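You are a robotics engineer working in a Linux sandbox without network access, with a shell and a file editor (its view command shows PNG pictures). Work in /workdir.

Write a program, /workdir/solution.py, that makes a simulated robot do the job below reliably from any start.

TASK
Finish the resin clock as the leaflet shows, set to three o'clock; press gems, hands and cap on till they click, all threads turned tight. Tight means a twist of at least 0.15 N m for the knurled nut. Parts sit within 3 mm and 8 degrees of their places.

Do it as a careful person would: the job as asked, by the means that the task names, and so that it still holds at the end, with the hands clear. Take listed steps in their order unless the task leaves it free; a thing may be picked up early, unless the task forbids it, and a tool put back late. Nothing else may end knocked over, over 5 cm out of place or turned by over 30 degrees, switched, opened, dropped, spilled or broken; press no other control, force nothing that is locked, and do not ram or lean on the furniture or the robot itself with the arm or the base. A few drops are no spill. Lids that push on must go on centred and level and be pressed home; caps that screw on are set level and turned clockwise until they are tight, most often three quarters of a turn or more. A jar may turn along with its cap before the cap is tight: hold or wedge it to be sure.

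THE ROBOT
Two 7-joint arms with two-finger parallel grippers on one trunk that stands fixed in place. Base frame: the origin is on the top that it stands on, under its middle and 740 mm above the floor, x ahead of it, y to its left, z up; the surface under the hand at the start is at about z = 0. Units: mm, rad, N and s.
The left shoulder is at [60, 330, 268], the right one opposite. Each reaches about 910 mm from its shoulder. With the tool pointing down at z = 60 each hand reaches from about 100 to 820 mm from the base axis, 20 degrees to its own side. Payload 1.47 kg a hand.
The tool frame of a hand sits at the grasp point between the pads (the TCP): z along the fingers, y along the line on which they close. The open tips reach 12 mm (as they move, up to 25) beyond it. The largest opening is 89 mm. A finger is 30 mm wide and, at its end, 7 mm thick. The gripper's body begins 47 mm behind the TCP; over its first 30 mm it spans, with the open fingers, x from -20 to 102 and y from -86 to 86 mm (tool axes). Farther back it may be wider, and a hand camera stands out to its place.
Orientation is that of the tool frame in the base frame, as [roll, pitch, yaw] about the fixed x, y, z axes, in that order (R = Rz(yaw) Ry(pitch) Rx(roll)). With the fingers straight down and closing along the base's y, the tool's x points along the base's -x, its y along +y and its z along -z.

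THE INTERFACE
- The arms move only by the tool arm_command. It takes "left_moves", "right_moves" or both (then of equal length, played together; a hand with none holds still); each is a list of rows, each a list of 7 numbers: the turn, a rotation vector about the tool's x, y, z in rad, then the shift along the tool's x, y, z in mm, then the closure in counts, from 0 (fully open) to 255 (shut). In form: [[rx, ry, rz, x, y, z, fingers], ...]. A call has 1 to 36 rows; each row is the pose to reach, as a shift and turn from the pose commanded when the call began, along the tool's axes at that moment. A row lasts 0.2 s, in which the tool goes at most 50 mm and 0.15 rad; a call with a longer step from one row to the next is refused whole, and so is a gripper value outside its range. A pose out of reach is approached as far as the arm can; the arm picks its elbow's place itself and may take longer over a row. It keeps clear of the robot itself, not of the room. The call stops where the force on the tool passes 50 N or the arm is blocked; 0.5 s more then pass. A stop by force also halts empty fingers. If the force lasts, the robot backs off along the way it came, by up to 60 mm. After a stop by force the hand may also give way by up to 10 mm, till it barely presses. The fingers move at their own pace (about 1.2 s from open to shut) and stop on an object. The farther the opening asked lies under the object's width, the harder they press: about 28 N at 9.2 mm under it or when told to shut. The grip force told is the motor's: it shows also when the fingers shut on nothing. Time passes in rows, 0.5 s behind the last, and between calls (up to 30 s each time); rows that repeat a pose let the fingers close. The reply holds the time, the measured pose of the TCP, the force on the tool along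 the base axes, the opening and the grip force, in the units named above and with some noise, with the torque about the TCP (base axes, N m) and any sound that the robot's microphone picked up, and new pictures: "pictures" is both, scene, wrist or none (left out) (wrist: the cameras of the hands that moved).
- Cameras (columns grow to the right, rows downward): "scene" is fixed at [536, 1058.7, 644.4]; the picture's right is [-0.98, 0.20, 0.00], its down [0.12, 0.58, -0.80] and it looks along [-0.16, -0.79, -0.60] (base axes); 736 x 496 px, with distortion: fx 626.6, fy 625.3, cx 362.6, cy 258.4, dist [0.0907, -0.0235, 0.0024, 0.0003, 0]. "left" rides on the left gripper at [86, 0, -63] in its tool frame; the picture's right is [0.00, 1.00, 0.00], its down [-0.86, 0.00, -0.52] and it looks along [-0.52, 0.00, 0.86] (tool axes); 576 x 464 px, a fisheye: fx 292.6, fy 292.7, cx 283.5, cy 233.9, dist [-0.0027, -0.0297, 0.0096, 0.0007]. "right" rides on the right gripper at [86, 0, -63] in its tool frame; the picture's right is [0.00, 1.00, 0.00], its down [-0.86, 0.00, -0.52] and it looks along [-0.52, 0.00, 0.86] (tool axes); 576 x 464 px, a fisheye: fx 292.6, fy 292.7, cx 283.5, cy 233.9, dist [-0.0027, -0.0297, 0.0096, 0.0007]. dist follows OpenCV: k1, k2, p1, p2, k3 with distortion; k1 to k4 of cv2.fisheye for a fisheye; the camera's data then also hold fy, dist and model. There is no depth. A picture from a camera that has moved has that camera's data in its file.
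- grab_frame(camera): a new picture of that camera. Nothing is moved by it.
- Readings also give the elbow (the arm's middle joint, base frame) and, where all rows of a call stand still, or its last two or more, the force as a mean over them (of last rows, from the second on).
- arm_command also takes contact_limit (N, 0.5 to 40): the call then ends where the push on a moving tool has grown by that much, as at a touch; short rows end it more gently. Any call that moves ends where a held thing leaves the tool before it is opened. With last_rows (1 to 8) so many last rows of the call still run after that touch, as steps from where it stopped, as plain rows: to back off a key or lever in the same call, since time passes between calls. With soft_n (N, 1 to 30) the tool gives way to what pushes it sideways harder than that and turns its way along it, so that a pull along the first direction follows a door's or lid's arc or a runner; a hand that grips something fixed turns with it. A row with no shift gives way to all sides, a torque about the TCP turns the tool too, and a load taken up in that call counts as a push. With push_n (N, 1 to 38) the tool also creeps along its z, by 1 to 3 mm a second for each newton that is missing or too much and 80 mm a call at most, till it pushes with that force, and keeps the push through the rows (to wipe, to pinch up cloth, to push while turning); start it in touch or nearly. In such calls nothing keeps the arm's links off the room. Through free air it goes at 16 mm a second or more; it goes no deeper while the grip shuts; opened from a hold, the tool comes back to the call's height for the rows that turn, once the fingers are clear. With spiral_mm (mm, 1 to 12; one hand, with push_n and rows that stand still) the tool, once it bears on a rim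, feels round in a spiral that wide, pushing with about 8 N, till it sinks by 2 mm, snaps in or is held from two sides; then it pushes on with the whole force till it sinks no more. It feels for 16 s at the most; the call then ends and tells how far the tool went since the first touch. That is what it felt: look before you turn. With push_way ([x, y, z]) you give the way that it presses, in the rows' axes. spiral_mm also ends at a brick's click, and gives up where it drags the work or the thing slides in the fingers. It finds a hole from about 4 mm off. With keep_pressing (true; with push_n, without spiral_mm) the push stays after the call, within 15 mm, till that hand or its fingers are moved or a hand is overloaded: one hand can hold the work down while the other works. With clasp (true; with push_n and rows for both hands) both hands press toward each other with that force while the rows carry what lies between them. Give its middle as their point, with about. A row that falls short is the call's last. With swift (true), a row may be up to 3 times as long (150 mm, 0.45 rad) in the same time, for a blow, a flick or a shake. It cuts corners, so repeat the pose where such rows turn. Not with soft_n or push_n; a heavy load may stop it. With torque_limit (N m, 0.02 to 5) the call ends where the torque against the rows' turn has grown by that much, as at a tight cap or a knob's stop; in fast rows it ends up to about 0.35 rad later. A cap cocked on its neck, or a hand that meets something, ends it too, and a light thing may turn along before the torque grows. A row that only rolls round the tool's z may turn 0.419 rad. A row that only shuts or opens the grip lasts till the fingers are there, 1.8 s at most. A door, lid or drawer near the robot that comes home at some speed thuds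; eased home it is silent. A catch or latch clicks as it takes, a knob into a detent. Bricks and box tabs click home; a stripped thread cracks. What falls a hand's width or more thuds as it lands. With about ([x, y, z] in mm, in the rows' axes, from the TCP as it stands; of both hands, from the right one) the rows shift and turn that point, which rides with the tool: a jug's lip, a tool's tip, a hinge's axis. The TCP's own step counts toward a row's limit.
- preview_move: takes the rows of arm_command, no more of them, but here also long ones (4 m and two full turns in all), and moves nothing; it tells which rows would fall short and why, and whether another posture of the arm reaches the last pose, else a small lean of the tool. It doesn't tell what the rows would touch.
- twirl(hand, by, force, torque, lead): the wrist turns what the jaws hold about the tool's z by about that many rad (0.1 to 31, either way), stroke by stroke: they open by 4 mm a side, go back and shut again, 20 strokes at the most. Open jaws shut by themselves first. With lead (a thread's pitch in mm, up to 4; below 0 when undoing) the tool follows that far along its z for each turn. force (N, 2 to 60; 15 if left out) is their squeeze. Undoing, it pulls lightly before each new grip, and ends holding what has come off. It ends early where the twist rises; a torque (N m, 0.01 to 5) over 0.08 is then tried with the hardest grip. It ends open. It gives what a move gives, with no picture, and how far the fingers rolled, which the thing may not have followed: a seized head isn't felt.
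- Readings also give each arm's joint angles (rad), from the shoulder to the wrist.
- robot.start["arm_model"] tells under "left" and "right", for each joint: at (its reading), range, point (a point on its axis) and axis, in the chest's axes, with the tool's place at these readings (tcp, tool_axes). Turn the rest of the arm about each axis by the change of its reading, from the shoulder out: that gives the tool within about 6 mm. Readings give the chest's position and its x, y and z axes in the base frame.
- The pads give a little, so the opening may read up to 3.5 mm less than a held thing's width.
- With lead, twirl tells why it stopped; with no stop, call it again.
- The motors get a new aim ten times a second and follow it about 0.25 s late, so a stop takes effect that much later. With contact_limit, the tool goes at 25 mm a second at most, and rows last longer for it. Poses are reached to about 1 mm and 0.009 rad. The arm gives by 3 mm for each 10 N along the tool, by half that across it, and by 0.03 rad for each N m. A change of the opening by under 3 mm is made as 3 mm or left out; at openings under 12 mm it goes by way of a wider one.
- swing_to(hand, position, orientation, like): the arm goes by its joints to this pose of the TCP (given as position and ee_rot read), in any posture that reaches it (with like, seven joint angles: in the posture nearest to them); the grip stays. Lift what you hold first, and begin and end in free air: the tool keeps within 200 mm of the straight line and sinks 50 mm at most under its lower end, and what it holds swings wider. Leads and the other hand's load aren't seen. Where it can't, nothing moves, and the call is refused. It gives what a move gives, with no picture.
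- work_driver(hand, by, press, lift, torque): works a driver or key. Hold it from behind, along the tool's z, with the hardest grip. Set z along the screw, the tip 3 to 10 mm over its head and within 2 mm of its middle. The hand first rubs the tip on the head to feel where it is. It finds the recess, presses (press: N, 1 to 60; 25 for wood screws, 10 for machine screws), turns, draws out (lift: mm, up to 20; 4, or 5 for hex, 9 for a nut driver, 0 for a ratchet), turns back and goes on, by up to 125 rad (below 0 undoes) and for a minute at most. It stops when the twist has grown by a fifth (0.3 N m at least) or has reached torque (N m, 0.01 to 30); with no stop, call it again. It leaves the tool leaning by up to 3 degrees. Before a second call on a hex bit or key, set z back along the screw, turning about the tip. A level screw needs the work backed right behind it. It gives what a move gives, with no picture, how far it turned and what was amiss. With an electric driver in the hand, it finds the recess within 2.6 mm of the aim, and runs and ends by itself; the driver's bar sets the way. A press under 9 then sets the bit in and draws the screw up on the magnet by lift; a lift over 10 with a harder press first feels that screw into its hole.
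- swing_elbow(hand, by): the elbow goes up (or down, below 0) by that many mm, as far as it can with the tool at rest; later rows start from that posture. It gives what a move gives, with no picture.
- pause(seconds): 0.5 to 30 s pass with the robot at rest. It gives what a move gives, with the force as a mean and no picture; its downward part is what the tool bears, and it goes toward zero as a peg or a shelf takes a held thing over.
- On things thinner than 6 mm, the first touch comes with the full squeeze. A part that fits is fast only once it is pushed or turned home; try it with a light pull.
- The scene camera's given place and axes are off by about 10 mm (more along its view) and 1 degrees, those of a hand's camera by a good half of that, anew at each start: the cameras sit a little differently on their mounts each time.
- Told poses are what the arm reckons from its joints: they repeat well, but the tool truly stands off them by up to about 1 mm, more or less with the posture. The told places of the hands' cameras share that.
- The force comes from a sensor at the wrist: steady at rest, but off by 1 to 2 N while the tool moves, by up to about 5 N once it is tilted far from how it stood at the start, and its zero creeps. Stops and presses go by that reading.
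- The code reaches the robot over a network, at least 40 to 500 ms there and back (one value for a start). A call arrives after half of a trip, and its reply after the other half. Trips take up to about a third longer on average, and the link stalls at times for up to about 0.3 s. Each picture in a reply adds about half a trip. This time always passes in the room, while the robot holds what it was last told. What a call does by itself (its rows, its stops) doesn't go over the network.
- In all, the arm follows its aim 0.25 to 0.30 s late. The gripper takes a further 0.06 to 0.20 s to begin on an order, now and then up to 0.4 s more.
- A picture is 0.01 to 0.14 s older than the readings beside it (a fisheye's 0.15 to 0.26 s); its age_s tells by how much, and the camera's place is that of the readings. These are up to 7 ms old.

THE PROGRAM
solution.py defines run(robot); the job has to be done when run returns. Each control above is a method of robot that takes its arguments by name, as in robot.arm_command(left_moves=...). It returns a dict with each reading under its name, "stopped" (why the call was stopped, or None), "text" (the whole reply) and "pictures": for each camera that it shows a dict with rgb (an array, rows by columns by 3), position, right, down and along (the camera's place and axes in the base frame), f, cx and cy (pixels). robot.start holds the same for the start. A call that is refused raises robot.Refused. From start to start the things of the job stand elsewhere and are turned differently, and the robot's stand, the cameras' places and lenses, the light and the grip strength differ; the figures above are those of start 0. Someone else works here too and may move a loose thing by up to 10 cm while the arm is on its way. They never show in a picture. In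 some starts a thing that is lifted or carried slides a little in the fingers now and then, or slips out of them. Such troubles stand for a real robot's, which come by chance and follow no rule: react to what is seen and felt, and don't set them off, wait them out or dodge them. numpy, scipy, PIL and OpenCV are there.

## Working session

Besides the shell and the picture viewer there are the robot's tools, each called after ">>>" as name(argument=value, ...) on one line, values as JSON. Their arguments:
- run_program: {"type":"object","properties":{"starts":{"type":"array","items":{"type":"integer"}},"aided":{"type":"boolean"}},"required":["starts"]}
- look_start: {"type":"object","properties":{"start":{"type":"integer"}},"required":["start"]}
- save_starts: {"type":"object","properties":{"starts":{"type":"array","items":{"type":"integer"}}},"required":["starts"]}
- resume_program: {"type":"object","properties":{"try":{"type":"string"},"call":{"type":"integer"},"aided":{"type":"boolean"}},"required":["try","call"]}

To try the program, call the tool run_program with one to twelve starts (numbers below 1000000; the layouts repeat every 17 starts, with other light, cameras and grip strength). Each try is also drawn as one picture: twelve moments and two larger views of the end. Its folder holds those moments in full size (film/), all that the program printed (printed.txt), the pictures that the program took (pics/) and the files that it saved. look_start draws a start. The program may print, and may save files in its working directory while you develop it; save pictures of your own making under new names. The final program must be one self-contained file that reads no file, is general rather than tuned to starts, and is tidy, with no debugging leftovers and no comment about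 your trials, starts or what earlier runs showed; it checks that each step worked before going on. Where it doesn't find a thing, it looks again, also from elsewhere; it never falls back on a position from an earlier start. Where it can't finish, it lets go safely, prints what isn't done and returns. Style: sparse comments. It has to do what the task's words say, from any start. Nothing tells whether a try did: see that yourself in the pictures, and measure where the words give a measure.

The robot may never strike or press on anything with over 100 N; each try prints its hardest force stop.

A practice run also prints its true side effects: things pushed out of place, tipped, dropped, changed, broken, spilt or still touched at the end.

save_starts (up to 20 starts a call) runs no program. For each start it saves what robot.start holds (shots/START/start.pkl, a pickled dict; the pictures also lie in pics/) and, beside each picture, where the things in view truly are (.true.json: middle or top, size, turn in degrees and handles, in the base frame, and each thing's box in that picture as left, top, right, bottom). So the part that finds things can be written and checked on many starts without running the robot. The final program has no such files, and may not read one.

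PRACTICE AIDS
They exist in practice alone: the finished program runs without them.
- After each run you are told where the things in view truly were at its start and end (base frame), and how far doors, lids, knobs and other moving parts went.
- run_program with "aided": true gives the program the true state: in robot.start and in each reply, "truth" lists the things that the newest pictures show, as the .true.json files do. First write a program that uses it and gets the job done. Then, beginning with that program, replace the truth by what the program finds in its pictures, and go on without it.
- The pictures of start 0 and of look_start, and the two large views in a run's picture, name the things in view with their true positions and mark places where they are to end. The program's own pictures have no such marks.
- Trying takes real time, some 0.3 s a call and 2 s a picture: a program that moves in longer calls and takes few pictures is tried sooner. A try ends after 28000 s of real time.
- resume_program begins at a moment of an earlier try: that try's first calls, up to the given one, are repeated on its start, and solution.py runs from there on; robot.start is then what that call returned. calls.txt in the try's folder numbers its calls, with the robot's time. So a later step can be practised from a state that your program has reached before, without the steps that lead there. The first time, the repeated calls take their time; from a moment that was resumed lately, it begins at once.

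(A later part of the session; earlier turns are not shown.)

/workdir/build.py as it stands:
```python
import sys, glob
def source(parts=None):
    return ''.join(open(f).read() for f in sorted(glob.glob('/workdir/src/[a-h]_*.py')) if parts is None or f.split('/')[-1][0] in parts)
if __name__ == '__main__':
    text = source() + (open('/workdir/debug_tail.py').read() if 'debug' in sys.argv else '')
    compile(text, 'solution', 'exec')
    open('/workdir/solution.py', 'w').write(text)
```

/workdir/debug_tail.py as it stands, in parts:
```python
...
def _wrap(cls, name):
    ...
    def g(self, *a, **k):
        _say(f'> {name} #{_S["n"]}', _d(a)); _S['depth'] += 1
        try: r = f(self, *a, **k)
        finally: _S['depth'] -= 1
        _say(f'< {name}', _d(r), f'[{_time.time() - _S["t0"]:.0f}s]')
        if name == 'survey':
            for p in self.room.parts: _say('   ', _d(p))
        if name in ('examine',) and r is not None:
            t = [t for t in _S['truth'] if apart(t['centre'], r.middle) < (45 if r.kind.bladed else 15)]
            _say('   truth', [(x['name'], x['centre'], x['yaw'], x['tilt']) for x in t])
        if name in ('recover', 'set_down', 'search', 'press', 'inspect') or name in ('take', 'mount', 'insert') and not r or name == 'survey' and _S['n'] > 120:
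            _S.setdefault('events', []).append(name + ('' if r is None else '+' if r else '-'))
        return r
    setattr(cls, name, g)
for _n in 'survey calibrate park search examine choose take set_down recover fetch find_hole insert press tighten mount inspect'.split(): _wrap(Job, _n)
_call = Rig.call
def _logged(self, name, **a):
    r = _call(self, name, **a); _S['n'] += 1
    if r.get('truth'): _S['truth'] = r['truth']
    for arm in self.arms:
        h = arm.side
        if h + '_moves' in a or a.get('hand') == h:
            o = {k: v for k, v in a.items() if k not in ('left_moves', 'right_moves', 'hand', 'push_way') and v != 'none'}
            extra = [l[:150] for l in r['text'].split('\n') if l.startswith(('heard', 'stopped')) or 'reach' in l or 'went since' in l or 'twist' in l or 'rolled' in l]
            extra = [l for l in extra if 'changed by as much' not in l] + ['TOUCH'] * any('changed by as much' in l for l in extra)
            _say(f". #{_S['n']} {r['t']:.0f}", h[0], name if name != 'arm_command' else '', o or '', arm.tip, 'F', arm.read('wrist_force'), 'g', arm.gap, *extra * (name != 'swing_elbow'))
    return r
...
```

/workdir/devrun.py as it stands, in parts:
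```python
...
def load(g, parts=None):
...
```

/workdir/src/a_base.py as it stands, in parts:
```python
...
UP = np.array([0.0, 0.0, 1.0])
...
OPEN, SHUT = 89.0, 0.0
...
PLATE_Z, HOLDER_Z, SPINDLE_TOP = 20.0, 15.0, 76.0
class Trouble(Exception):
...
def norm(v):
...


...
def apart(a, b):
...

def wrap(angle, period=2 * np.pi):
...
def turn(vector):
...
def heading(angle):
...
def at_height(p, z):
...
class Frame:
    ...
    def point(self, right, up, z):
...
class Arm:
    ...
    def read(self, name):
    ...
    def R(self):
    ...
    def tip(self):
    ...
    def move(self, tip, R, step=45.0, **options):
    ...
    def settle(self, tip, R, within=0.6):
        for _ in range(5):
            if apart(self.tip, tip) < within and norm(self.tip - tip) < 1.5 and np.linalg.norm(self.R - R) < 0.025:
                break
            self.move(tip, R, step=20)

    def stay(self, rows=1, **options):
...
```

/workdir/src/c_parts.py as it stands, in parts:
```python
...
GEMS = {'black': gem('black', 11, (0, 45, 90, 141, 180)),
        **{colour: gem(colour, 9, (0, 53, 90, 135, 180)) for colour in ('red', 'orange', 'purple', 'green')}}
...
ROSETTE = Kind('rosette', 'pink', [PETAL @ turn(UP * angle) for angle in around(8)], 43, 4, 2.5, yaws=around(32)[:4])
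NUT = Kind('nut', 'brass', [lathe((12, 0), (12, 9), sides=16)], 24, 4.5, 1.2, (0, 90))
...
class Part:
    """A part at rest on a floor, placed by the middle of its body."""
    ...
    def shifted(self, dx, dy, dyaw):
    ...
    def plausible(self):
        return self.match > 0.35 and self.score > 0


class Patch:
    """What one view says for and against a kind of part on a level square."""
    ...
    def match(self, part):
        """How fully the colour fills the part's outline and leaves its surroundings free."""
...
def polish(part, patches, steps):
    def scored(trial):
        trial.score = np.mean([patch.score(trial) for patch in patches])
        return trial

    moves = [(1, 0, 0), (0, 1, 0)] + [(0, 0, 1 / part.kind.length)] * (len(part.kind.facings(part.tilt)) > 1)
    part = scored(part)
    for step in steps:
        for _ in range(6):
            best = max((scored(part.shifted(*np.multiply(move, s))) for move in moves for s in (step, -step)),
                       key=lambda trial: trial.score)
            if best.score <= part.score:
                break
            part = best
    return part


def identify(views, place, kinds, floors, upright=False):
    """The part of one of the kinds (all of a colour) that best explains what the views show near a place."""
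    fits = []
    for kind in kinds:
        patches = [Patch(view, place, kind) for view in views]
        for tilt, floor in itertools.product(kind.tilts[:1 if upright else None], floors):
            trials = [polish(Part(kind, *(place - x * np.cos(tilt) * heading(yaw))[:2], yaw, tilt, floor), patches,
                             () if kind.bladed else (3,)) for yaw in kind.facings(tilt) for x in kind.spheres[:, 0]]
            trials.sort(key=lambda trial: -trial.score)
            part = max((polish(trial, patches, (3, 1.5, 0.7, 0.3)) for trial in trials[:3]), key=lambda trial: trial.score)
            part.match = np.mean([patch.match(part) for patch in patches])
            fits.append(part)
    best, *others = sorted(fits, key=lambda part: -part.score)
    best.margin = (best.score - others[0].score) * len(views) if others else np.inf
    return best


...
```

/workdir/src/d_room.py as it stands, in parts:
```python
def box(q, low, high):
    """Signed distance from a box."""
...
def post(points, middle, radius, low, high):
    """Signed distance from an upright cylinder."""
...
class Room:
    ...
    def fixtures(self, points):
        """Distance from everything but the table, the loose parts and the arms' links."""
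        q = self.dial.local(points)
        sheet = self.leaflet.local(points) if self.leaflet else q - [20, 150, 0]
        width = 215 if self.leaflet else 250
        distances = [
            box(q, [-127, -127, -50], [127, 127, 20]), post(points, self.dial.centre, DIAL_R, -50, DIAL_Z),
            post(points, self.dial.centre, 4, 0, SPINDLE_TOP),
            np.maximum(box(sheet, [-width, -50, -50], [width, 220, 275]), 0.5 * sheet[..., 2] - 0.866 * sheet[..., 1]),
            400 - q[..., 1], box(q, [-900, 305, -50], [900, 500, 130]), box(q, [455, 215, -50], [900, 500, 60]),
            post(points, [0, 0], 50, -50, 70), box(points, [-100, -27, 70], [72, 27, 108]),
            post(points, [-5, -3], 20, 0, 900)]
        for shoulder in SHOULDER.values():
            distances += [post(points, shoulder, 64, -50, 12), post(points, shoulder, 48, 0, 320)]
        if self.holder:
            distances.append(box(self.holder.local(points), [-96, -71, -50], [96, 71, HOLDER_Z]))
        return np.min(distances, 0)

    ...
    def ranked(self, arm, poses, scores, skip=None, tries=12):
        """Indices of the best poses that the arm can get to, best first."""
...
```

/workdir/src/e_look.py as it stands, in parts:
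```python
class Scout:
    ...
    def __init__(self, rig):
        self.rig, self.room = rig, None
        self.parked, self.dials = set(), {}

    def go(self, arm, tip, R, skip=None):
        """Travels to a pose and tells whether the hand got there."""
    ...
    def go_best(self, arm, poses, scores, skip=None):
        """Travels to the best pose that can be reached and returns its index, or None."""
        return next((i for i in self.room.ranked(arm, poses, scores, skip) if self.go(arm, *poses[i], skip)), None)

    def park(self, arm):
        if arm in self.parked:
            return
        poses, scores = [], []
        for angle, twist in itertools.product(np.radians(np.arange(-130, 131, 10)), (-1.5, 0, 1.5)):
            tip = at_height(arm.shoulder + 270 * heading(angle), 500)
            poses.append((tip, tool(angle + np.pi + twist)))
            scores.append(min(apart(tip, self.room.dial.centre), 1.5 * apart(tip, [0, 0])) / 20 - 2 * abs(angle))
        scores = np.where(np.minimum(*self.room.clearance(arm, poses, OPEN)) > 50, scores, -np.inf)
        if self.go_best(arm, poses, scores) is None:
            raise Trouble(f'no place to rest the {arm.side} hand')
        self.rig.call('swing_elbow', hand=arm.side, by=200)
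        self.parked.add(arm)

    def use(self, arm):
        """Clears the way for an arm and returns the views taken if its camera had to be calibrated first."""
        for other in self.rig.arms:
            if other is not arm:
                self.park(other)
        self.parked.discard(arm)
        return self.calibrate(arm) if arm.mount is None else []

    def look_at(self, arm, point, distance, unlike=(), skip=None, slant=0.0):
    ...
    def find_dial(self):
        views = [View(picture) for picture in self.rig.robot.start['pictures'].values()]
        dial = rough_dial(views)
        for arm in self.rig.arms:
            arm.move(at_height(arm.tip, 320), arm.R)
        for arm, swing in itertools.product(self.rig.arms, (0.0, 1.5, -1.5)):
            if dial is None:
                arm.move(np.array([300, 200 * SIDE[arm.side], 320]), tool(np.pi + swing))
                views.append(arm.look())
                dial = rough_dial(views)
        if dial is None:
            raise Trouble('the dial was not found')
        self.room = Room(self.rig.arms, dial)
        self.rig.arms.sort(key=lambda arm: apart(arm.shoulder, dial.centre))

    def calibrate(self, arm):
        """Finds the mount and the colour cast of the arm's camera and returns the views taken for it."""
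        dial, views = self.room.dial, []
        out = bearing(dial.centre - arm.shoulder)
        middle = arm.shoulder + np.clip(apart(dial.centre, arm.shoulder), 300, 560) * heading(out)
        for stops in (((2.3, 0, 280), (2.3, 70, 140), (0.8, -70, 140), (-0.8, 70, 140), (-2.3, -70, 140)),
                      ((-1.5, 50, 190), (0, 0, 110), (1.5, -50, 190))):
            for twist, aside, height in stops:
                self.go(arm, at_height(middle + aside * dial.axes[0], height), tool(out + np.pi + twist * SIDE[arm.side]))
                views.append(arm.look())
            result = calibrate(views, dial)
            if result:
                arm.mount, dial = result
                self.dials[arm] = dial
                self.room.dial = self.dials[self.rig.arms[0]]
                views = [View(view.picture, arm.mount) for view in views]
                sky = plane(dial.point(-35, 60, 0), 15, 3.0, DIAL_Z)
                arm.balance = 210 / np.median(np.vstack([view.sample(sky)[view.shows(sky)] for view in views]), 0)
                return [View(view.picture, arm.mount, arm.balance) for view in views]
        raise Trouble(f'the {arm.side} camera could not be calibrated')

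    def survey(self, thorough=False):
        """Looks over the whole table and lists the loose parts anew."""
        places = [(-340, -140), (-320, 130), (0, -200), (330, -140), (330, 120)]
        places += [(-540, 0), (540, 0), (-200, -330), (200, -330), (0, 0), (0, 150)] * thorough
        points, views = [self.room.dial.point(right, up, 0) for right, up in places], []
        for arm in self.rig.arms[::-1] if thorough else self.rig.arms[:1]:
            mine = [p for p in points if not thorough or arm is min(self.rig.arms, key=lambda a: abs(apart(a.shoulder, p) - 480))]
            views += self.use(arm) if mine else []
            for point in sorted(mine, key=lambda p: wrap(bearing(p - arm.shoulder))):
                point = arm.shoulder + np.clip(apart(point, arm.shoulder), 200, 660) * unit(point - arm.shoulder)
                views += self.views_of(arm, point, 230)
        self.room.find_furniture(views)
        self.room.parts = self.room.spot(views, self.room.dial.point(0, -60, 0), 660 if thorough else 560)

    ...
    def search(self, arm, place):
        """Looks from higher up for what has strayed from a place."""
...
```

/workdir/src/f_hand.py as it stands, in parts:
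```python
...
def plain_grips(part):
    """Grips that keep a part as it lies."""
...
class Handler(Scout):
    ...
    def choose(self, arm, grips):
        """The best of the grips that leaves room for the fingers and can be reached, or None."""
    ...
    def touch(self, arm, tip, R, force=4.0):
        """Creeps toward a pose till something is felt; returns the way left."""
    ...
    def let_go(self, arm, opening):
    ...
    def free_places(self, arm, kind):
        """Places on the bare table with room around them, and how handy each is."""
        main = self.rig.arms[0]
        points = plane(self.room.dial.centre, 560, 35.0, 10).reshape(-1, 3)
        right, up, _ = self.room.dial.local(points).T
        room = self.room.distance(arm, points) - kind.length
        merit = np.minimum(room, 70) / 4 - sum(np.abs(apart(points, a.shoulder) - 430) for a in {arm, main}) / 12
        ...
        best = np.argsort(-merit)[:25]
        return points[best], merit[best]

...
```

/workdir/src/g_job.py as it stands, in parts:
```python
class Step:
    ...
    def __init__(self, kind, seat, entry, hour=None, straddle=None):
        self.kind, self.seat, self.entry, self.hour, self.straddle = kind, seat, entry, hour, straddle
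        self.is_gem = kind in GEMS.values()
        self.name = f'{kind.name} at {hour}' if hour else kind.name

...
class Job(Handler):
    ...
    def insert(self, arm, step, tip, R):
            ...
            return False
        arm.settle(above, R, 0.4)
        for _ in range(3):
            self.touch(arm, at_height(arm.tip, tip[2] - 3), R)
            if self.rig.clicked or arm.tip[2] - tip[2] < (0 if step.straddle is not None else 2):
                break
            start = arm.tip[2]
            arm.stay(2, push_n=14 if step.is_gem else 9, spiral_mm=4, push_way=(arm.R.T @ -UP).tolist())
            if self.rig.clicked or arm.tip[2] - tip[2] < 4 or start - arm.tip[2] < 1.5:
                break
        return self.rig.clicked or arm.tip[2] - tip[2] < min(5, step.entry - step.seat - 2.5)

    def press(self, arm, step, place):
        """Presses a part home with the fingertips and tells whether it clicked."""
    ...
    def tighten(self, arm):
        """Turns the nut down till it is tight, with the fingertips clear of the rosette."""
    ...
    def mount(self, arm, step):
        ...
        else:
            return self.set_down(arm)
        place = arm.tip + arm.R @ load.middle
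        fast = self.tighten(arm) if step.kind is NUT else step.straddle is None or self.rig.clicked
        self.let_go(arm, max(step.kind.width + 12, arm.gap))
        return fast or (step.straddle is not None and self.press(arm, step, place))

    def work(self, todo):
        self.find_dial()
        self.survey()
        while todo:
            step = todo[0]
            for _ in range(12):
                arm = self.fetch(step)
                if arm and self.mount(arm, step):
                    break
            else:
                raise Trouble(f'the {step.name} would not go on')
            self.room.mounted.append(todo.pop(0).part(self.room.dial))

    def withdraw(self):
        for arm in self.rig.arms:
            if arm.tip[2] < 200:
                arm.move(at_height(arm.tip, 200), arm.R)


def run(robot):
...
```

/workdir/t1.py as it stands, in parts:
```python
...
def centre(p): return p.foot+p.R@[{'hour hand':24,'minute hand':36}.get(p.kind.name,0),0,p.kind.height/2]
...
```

```bash
cd /workdir; cp -r src src_v1; python3 - <<'E'
import re
def sub(f,a,b):
    s=open(f).read(); assert s.count(a)==1,(f,a,s.count(a)); open(f,'w').write(s.replace(a,b))
sub('src/a_base.py','''        for _ in range(5):
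            if apart(self.tip, tip) < within and norm(self.tip - tip) < 1.5 and np.linalg.norm(self.R - R) < 0.025:
                break
            self.move(tip, R, step=20)
''','''        for _ in range(6):
            miss = tip - self.tip
            if norm(miss[:2]) < within and norm(miss) < 1.5 and np.linalg.norm(self.R - R) < 0.025:
                break
            self.move(tip - 0.4 * miss * (norm(miss) < 2.5), R, step=20)
''')
sub('src/d_room.py','''            post(points, [0, 0], 50''','''            box(q, [-900, 160, 680], [900, 500, 900]), post(points, [0, 0], 50''')
sub('src/e_look.py','''        return next((i for i in self.room.ranked(arm, poses, scores, skip) if self.go(arm, *poses[i], skip)), None)''',
'''        best = itertools.islice(self.room.ranked(arm, poses, scores, skip), 3)
        return next((i for i in best if self.go(arm, *poses[i], skip)), None)''')
sub('src/e_look.py','''270 * heading(angle), 500)''','''280 * heading(angle), 300)''')
sub('src/e_look.py','''        """Clears the way for an arm and returns the views taken if its camera had to be calibrated first."""
''','')
sub('src/e_look.py','''        self.parked.discard(arm)
        return self.calibrate(arm) if arm.mount is None else []
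''','''        self.parked.discard(arm)
''')
sub('src/e_look.py','''        dial, views = self.room.dial, []
''','''        self.use(arm)
        dial, views = self.room.dial, []
''')
sub('src/e_look.py','''                self.dials[arm] = dial
                self.room.dial = self.dials[self.rig.arms[0]]
''','''                self.dials[arm] = self.room.dial = dial
''')
sub('src/e_look.py','''        raise Trouble(f'the {arm.side} camera could not be calibrated')
''','''        return []
''')
sub('src/e_look.py','''    def survey(self, thorough=False):''','''    def start(self):
        self.find_dial()
        views = [view for arm in self.rig.arms[::-1] for view in self.calibrate(arm)]
        self.arms = [arm for arm in self.rig.arms if arm in self.dials]
        if not self.arms:
            raise Trouble('the holes of the dial were not found')
        self.survey(views=views)

    def survey(self, thorough=False, views=()):''')
sub('src/e_look.py','''        points, views = [self.room.dial.point(right, up, 0) for right, up in places], []
        for arm in self.rig.arms[::-1] if thorough else self.rig.arms[:1]:
            mine = [p for p in points if not thorough or arm is min(self.rig.arms, key=lambda a: abs(apart(a.shoulder, p) - 480))]
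            views += self.use(arm) if mine else []
''','''        points, views = [self.room.dial.point(right, up, 0) for right, up in places], list(views)
        arms = self.arms if thorough else self.arms[:1]
        for arm in arms[::-1]:
            self.use(arm)
            mine = [p for p in points if arm is min(arms, key=lambda a: abs(apart(a.shoulder, p) - 480))]
''')
sub('src/e_look.py','''        self.rig, self.room = rig, None
''','''        self.rig, self.room, self.arms = rig, None, []
''')
sub('src/c_parts.py','''            fits.append(part)
''','''            part.score += 6 * (tilt == 0)
            fits.append(part)
''')
sub('src/c_parts.py','self.score > 0','self.score > 6')
s=open('src/f_hand.py').read().replace('self.rig.arms[0]','self.arms[0]'); open('src/f_hand.py','w').write(s)
s=open('src/g_job.py').read().replace('main = self.rig.arms[0]','main = self.arms[0]').replace('''        for arm in self.rig.arms:
            if arm is not main''','''        for arm in self.arms:
            if arm is not main'''); open('src/g_job.py','w').write(s)
sub('src/g_job.py','''        for _ in range(3):
            self.touch(arm, at_height(arm.tip, tip[2] - 3), R)
            if self.rig.clicked or arm.tip[2] - tip[2] < (0 if step.straddle is not None else 2):
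                break
            start = arm.tip[2]
            arm.stay(2, push_n=14 if step.is_gem else 9, spiral_mm=4, push_way=(arm.R.T @ -UP).tolist())
            if self.rig.clicked or arm.tip[2] - tip[2] < 4 or start - arm.tip[2] < 1.5:
                break
        return self.rig.clicked or arm.tip[2] - tip[2] < min(5, step.entry - step.seat - 2.5)
''','''        caught, down = tip[2] + min(5, step.entry - step.seat - 2), (R.T @ -UP).tolist()
        for _ in range(3):
            self.touch(arm, at_height(arm.tip, tip[2] - 3), R)
            rim = arm.tip[2]
            if rim > caught and not self.rig.clicked:
                arm.stay(2, push_n=12, spiral_mm=4, push_way=down)
            if self.rig.clicked or not caught < arm.tip[2] < rim - 1.5:
                break
        if step.snaps and arm.tip[2] < caught and not self.rig.clicked:
            arm.stay(5, push_n=14, push_way=down)
        return self.rig.clicked or arm.tip[2] < caught

    def inspect(self, arm, step):
        """The part as it is seen to sit on the clock, or None if it isn't there."""
        goal, views = step.part(self.dials[arm]), []
        for _ in range(3):
            views += filter(None, [self.look_at(arm, goal.middle, 70, views)])
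            patches = [Patch(view, goal.middle, step.kind) for view in views]
            turns = step.kind.yaws if step.kind is ROSETTE else np.radians(np.arange(-40, 41, 8)) if step.kind.bladed else [0]
            if patches:
                part = max((polish(goal.shifted(0, 0, a), patches, (1.5, 0.7, 0.3)) for a in turns), key=lambda p: p.score)
                part.match = np.mean([patch.match(part) for patch in patches])
                if part.match > 0.25 and apart(part.middle, goal.middle) < 6:
                    return part
        return None

    def align(self, arm, step, part, error):
        """Turns a part that sits on the spindle back by its error."""
        part = Part(step.kind, *self.dials[arm].centre[:2], part.yaw, 0.0, step.seat)
        grip = self.choose(arm, [grip for grip in plain_grips(part) if grip.lean == 0 and apart(grip.tip, part.middle) < 1])
        if grip:
            arm.opening = grip.opening
            if self.go(arm, at_height(grip.tip, SPINDLE_TOP + 15), grip.R):
                arm.settle(grip.tip, grip.R)
                arm.grip(SHUT)
                arm.move(grip.tip, turn(-error * UP) @ arm.R, torque_limit=0.3)
                self.let_go(arm, grip.opening)
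''')
sub('src/g_job.py','''        place = arm.tip + arm.R @ load.middle
        fast = self.tighten(arm) if step.kind is NUT else step.straddle is None or self.rig.clicked
        self.let_go(arm, max(step.kind.width + 12, arm.gap))
        return fast or (step.straddle is not None and self.press(arm, step, place))

    def work(self, todo):
        self.find_dial()
        self.survey()
''','''        place = arm.tip + arm.R @ load.middle
        fast = self.tighten(arm) if step.kind is NUT else self.rig.clicked or not step.snaps
        self.let_go(arm, max(step.kind.width + 12, arm.gap))
        return self.finish(arm, step, place, fast)

    def finish(self, arm, step, place, fast):
        """Checks a part that has been let go of, turns it and presses it home as needed."""
        goal = step.part(self.dials[arm])
        for attempt in range(5):
            part = self.inspect(arm, step)
            if part is None and not self.rig.clicked:
                return self.search(arm, place)
            error = wrap(part.yaw - goal.yaw, np.pi / 4 if step.kind is ROSETTE else 2 * np.pi) if part else 0
            if abs(error) > np.radians(4.5):
                self.align(arm, step, part, error)
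            elif fast:
                return True
            elif step.snaps:
                fast = self.press(arm, step, place if attempt == 0 else part.middle)
        raise Trouble(f'the {step.name} is on but not fast or not straight')

    def work(self, todo):
        self.start()
''')
sub('src/g_job.py','''        self.is_gem = kind in GEMS.values()
''','''        self.is_gem, self.snaps = kind in GEMS.values(), straddle is not None
''')
s=open('debug_tail.py').read().replace('tighten mount inspect','tighten mount inspect align finish').replace("'search', 'press', 'inspect')","'search', 'press', 'align')").replace("('take', 'mount', 'insert') and not r","('take', 'mount', 'insert', 'inspect') and not r").replace("_S['n'] > 120","_S['n'] > 160").replace("name in ('examine',)","name in ('examine', 'inspect')")
open('debug_tail.py','w').write(s)
E
python3 build.py debug; sed -n 1,40p runs/022_start16/log.txt | cut -c1-200
```

```text
. #1 1 l   [386.8 -57.3 319.6] F [0.  0.1 0.1] g 88.9
. #2 2 r   [ 325.4 -436.8  320.1] F [0.2 0.1 0.3] g 88.9
> survey #2 
  > park #2 l
    . #3 8 l   [281.7 473.8 499.5] F [0.1 0.  0. ] g 88.9
    . #4 10 l   [106.8 596.5 500.7] F [ 0.1 -0.1  0.2] g 88.9
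    . #5 11 l swing_elbow {'by': 200} [107.7 596.  501.1] F [-0.1  0.2  0.2] g 88.9
  < park None [8s]
  > calibrate #5 r
    . #6 14 r   [ 354.6 -269.7  280.3] F [ 0.1 -0.2  0. ] g 88.9
    . #7 15 r  {'pictures': 'wrist'} [ 354.6 -270.1  280.4] F [ 0.1 -0.1 -0.1] g 88.9
    . #8 17 r   [ 355.1 -340.2  140. ] F [-0.2 -0.1  0.4] g 88.9
    . #9 18 r  {'pictures': 'wrist'} [ 355.  -340.   140.1] F [-0.2  0.   0.1] g 88.9
    . #10 22 r   [ 354.5 -200.   139.6] F [0.1 0.1 0. ] g 88.9
    . #11 22 r  {'pictures': 'wrist'} [ 354.5 -200.2  139.7] F [ 0.  -0.1  0. ] g 88.9
    . #12 26 r   [ 354.9 -340.   139.2] F [0.  0.  0.2] g 88.9
    . #13 27 r  {'pictures': 'wrist'} [ 355.  -339.9  139.2] F [-0.1  0.   0.1] g 88.9
    . #14 31 r   [ 355.2 -200.5  140. ] F [ 0.4 -0.2  0. ] g 88.9
    . #15 31 r  {'pictures': 'wrist'} [ 355.2 -200.5  139.9] F [ 0.2 -0.2 -0.1] g 88.9
  < calibrate      [27s]
  . #16 37 r   [ 291.8 -378.8  179.5] F [-0.2 -0.1  0.2] g 88.9
  . #17 42 r   [ 229.6 -556.9  219.8] F [-0.2 -0.4 -0.1] g 88.9
  . #18 44 r   [ 215.5 -600.1  230.8] F [ 0.  -0.3 -0.1] g 88.9
  . #19 45 r  {'pictures': 'wrist'} [ 215.5 -600.   230.8] F [ 0.  -0.2  0. ] g 88.9
  . #20 49 r   [ 188.2 -662.8  220.4] F [ 0.1  0.  -0.1] g 88.9
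  . #21 50 r  {'pictures': 'wrist'} [ 188.2 -662.7  220.4] F [0.  0.2 0. ] g 88.9
  . #22 54 r   [ 474.8 -601.   229.5] F [-0.3 -0.2 -0.2] g 88.9
  . #23 56 r  {'pictures': 'wrist'} [ 475.8 -600.1  229.6] F [-0.3 -0.3 -0.3] g 88.9
  . #24 61 r   [ 474.  -600.5  229.8] F [-0.1 -0.1 -0.1] g 88.9
  . #25 63 r   [ 475.4 -599.8  230.2] F [-0.4 -0.1  0. ] g 88.9
  . #26 64 r  {'pictures': 'wrist'} [ 475.4 -599.8  230.3] F [-0.5 -0.1  0. ] g 88.9
  . #27 70 r   [ 297.6 -180.4  230.9] F [-0.3  0.  -0.1] g 88.9
  . #28 71 r   [ 228.9 -222.7  230. ] F [ 0.  -0.2  0.1] g 88.9
  . #29 72 r  {'pictures': 'wrist'} [ 229.1 -222.6  230.1] F [ 0.  -0.2 -0.1] g 88.9
  . #30 77 r   [ 296.9 -223.9  220. ] F [ 0.  -0.4 -0.3] g 88.9
  . #31 78 r  {'pictures': 'wrist'} [ 297.  -223.6  220.1] F [ 0.  -0.3 -0.4] g 88.9
  . #32 81 r   [484.1  50.8 228.1] F [-0.2  0.   0. ] g 88.9
  . #33 82 r  {'pictures': 'wrist'} [484.1  50.6 228.3] F [-0.3 -0.3 -0.4] g 88.9
  . #34 86 r   [485.8 -18.2 220. ] F [ 0.   0.1 -0.3] g 88.9
  . #35 87 r  {'pictures': 'wrist'} [485.9 -18.  220.1] F [ 0.1  0.  -0.2] g 88.9
```

>>> run_program(starts=[12,16,0,6], aided=true)

```text
start 12: the program ran to its end; ended at 664 s after 402 calls; force stops 0; side effects: none; picture: runs/024_start12/film.png
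truly, at the start (base frame, mm): pink rosette middle [477.0, -366.0, 4.0], turned 74.0 degrees; red gem middle [136.0, -163.0, 11.0], turned -23.0 degrees; red gem middle [284.0, 53.0, 11.0], turned -152.0 degrees; black gem middle [234.0, -403.0, 11.0], turned 77.0 degrees; orange gem middle [186.0, 80.0, 11.0], turned -149.0 degrees; black gem middle [268.0, 156.0, 11.0], turned 146.0 degrees; green gem middle [373.0, -458.0, 11.0], turned 15.0 degrees; green gem middle [366.0, 3.0, 11.0], turned 134.0 degrees; black gem middle [177.0, -320.0, 11.0], turned 7.0 degrees; purple gem middle [243.0, 83.0, 11.0], turned 133.0 degrees; purple gem middle [251.0, 15.0, 11.0], turned -2.0 degrees; black gem middle [315.0, -18.0, 11.0], turned -26.0 degrees; knurled nut middle [530.0, -298.0, 5.0], turned 158.0 degrees; hour hand middle [651.0, -342.0, 5.0], turned -19.0 degrees; minute hand middle [324.0, -553.0, 5.0], turned -121.0 degrees; spindle cap middle [549.0, -410.0, 7.0], turned -123.0 degrees
truly, at the end (base frame, mm): pink rosette middle [477.0, -366.0, 4.0], turned 74.0 degrees; red gem middle [467.0, -244.0, 35.0], turned 67.0 degrees; red gem middle [468.0, -195.0, 35.0], turned 73.0 degrees; black gem middle [308.0, -286.0, 35.0], turned -164.0 degrees; orange gem middle [186.0, 80.0, 11.0], turned -149.0 degrees; orange gem middle [27.0, -90.0, 11.0], turned 42.0 degrees; black gem middle [309.0, -151.0, 35.0], turned 8.0 degrees; green gem middle [373.0, -458.0, 11.0], turned 15.0 degrees; green gem middle [366.0, 3.0, 11.0], turned 134.0 degrees; black gem middle [443.0, -287.0, 35.0], turned 35.0 degrees; purple gem middle [243.0, 83.0, 11.0], turned 133.0 degrees; purple gem middle [251.0, 15.0, 11.0], turned -2.0 degrees; black gem middle [443.0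, -152.0, 35.0], turned -176.0 degrees; knurled nut middle [530.0, -298.0, 5.0], turned 158.0 degrees; hour hand middle [651.0, -342.0, 5.0], turned -19.0 degrees; minute hand middle [324.0, -553.0, 5.0], turned -121.0 degrees
Stopped: the orange gem at 4 would not go on. Not done: orange gem at 4, orange gem at 5, purple gem at 10, purple gem at 11, green gem at 7, green gem at 8, rosette, nut, hour hand at 3, minute hand at 12, cap.
events press+ press+ press+ press+ press+ press+ search search search search search search search search search search search search calls 323 591s

start 16: the program ran to its end; ended at 1310 s after 673 calls; force stops 0; side effects: none; picture: runs/024_start16/film.png
truly, at the start (base frame, mm): pink rosette middle [394.0, -488.0, 4.0], turned -123.0 degrees; red gem middle [256.0, 158.0, 11.0], turned 72.0 degrees; red gem middle [265.0, -115.0, 11.0], turned 176.0 degrees; black gem middle [155.0, -248.0, 11.0], turned -100.0 degrees; orange gem middle [472.0, 67.0, 11.0], turned 110.0 degrees; orange gem middle [509.0, -18.0, 11.0], turned 93.0 degrees; black gem middle [219.0, 54.0, 11.0], turned -111.0 degrees; green gem middle [113.0, -252.0, 11.0], turned -69.0 degrees; green gem middle [447.0, -47.0, 11.0], turned 62.0 degrees; black gem middle [466.0, -92.0, 11.0], turned -47.0 degrees; purple gem middle [173.0, -22.0, 11.0], turned 24.0 degrees; purple gem middle [219.0, -91.0, 11.0], turned 57.0 degrees; black gem middle [131.0, -67.0, 11.0], turned -164.0 degrees; knurled nut middle [328.0, -519.0, 5.0], turned -10.0 degrees; hour hand middle [281.0, -684.0, 5.0], turned -145.0 degrees; minute hand middle [332.0, -586.0, 5.0], turned -93.0 degrees
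truly, at the end (base frame, mm): pink rosette middle [361.0, -270.0, 36.0], turned 45.0 degrees; red gem middle [408.0, -353.0, 35.0], turned -108.0 degrees; red gem middle [443.0, -318.0, 35.0], turned 147.0 degrees; black gem middle [456.0, -271.0, 35.0], turned 92.0 degrees; orange gem middle [278.0, -318.0, 35.0], turned -69.0 degrees; orange gem middle [313.0, -353.0, 35.0], turned -27.0 degrees; black gem middle [361.0, -176.0, 35.0], turned 98.0 degrees; green gem middle [278.0, -223.0, 35.0], turned 110.0 degrees; green gem middle [313.0, -188.0, 35.0], turned -163.0 degrees; black gem middle [266.0, -271.0, 35.0], turned 73.0 degrees; purple gem middle [408.0, -188.0, 35.0], turned -171.0 degrees; purple gem middle [443.0, -223.0, 35.0], turned -137.0 degrees; black gem middle [361.0, -366.0, 35.0], turned 0.0 degrees; knurled nut middle [361.0, -271.0, 44.0], turned 171.0 degrees; hour hand middle [361.0, -295.0, 56.0], turned -89.0 degrees; minute hand middle [397.0, -271.0, 65.0], turned -90.0 degrees
events press+ press+ press+ press+ press+ press+ calls 544 1120s

start 0: the program ran to its end; ended at 1125 s after 649 calls; force stops 0; side effects: none; picture: runs/024_start0/film.png
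truly, at the start (base frame, mm): pink rosette middle [119.0, 124.0, 4.0], turned 130.0 degrees; red gem middle [254.0, 310.0, 11.0], turned 5.0 degrees; red gem middle [739.0, 336.0, 11.0], turned 1.0 degrees; black gem middle [750.0, 211.0, 11.0], turned 57.0 degrees; orange gem middle [741.0, 281.0, 11.0], turned -9.0 degrees; orange gem middle [455.0, 501.0, 11.0], turned -150.0 degrees; black gem middle [651.0, 558.0, 11.0], turned -73.0 degrees; green gem middle [479.0, 343.0, 9.0], turned -178.0 degrees; green gem middle [684.0, 194.0, 11.0], turned -11.0 degrees; black gem middle [398.0, 429.0, 11.0], turned 122.0 degrees; purple gem middle [604.0, 160.0, 11.0], turned 66.0 degrees; purple gem middle [626.0, 209.0, 11.0], turned -168.0 degrees; black gem middle [548.0, 110.0, 11.0], turned -149.0 degrees; knurled nut middle [356.0, -21.0, 5.0], turned -36.0 degrees; hour hand middle [199.0, 129.0, 5.0], turned 134.0 degrees; minute hand middle [189.0, -88.0, 5.0], turned -3.0 degrees
truly, at the end (base frame, mm): pink rosette middle [119.0, 124.0, 4.0], turned 130.0 degrees; red gem middle [439.0, 99.0, 35.0], turned -12.0 degrees; red gem middle [390.0, 100.0, 35.0], turned 78.0 degrees; black gem middle [486.0, 256.0, 35.0], turned -34.0 degrees; orange gem middle [326.0, 218.0, 35.0], turned 63.0 degrees; orange gem middle [325.0, 169.0, 35.0], turned -77.0 degrees; black gem middle [352.0, 260.0, 35.0], turned 30.0 degrees; green gem middle [383.0, 613.0, 9.0], turned 133.0 degrees; green gem middle [395.0, 283.0, 35.0], turned -100.0 degrees; black gem middle [348.0, 126.0, 35.0], turned -149.0 degrees; purple gem middle [510.0, 213.0, 35.0], turned -68.0 degrees; purple gem middle [508.0, 164.0, 35.0], turned -33.0 degrees; black gem middle [482.0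, 122.0, 35.0], turned 60.0 degrees; knurled nut middle [356.0, -21.0, 5.0], turned -36.0 degrees; hour hand middle [199.0, 129.0, 5.0], turned 134.0 degrees; minute hand middle [189.0, -88.0, 5.0], turned -3.0 degrees
Stopped: the green gem at 8 would not go on. Not done: green gem at 8, rosette, nut, hour hand at 3, minute hand at 12, cap.
events press+ press+ search press+ set_down set_down press+ press+ press+ set_down take- take- take- take- take- take- take- take- take- take- take- calls 520 936s

start 6: the program ran to its end; ended at 1346 s after 761 calls; force stops 0; side effects: none; picture: runs/024_start6/film.png
truly, at the start (base frame, mm): pink rosette middle [454.0, -386.0, 4.0], turned -63.0 degrees; red gem middle [165.0, 38.0, 11.0], turned 106.0 degrees; red gem middle [461.0, 153.0, 11.0], turned 39.0 degrees; black gem middle [204.0, 1.0, 11.0], turned 100.0 degrees; orange gem middle [204.0, 134.0, 11.0], turned -24.0 degrees; orange gem middle [199.0, -64.0, 11.0], turned -126.0 degrees; black gem middle [391.0, 253.0, 11.0], turned -78.0 degrees; green gem middle [162.0, -128.0, 11.0], turned -64.0 degrees; green gem middle [506.0, 102.0, 11.0], turned 122.0 degrees; black gem middle [442.0, 15.0, 11.0], turned 168.0 degrees; purple gem middle [458.0, 81.0, 9.0], turned -86.0 degrees; purple gem middle [574.0, 184.0, 11.0], turned -75.0 degrees; black gem middle [155.0, -19.0, 11.0], turned -166.0 degrees; knurled nut middle [163.0, -230.0, 5.0], turned -78.0 degrees; hour hand middle [348.0, -435.0, 5.0], turned 166.0 degrees; minute hand middle [260.0, -393.0, 5.0], turned 134.0 degrees
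truly, at the end (base frame, mm): pink rosette middle [454.0, -386.0, 4.0], turned -63.0 degrees; red gem middle [408.0, -252.0, 35.0], turned -179.0 degrees; red gem middle [443.0, -217.0, 35.0], turned -126.0 degrees; black gem middle [266.0, -169.0, 35.0], turned -49.0 degrees; orange gem middle [313.0, -252.0, 35.0], turned 170.0 degrees; orange gem middle [278.0, -217.0, 35.0], turned 84.0 degrees; black gem middle [361.0, -74.0, 35.0], turned 148.0 degrees; green gem middle [279.0, -122.0, 35.0], turned 161.0 degrees; green gem middle [289.0, -695.0, 11.0], turned 91.0 degrees; black gem middle [456.0, -169.0, 35.0], turned 2.0 degrees; purple gem middle [443.0, -122.0, 35.0], turned -165.0 degrees; purple gem middle [408.0, -87.0, 35.0], turned -120.0 degrees; black gem middle [361.0, -264.0, 35.0], turned -91.0 degrees; knurled nut middle [163.0, -230.0, 5.0], turned -78.0 degrees; hour hand middle [348.0, -435.0, 5.0], turned 166.0 degrees; minute hand middle [260.0, -393.0, 5.0], turned 134.0 degrees
Stopped: the green gem at 8 would not go on. Not done: green gem at 8, rosette, nut, hour hand at 3, minute hand at 12, cap.
events press+ press+ press+ press+ set_down press+ set_down set_down set_down set_down set_down set_down set_down set_down set_down set_down set_down set_down calls 630 1053s
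```

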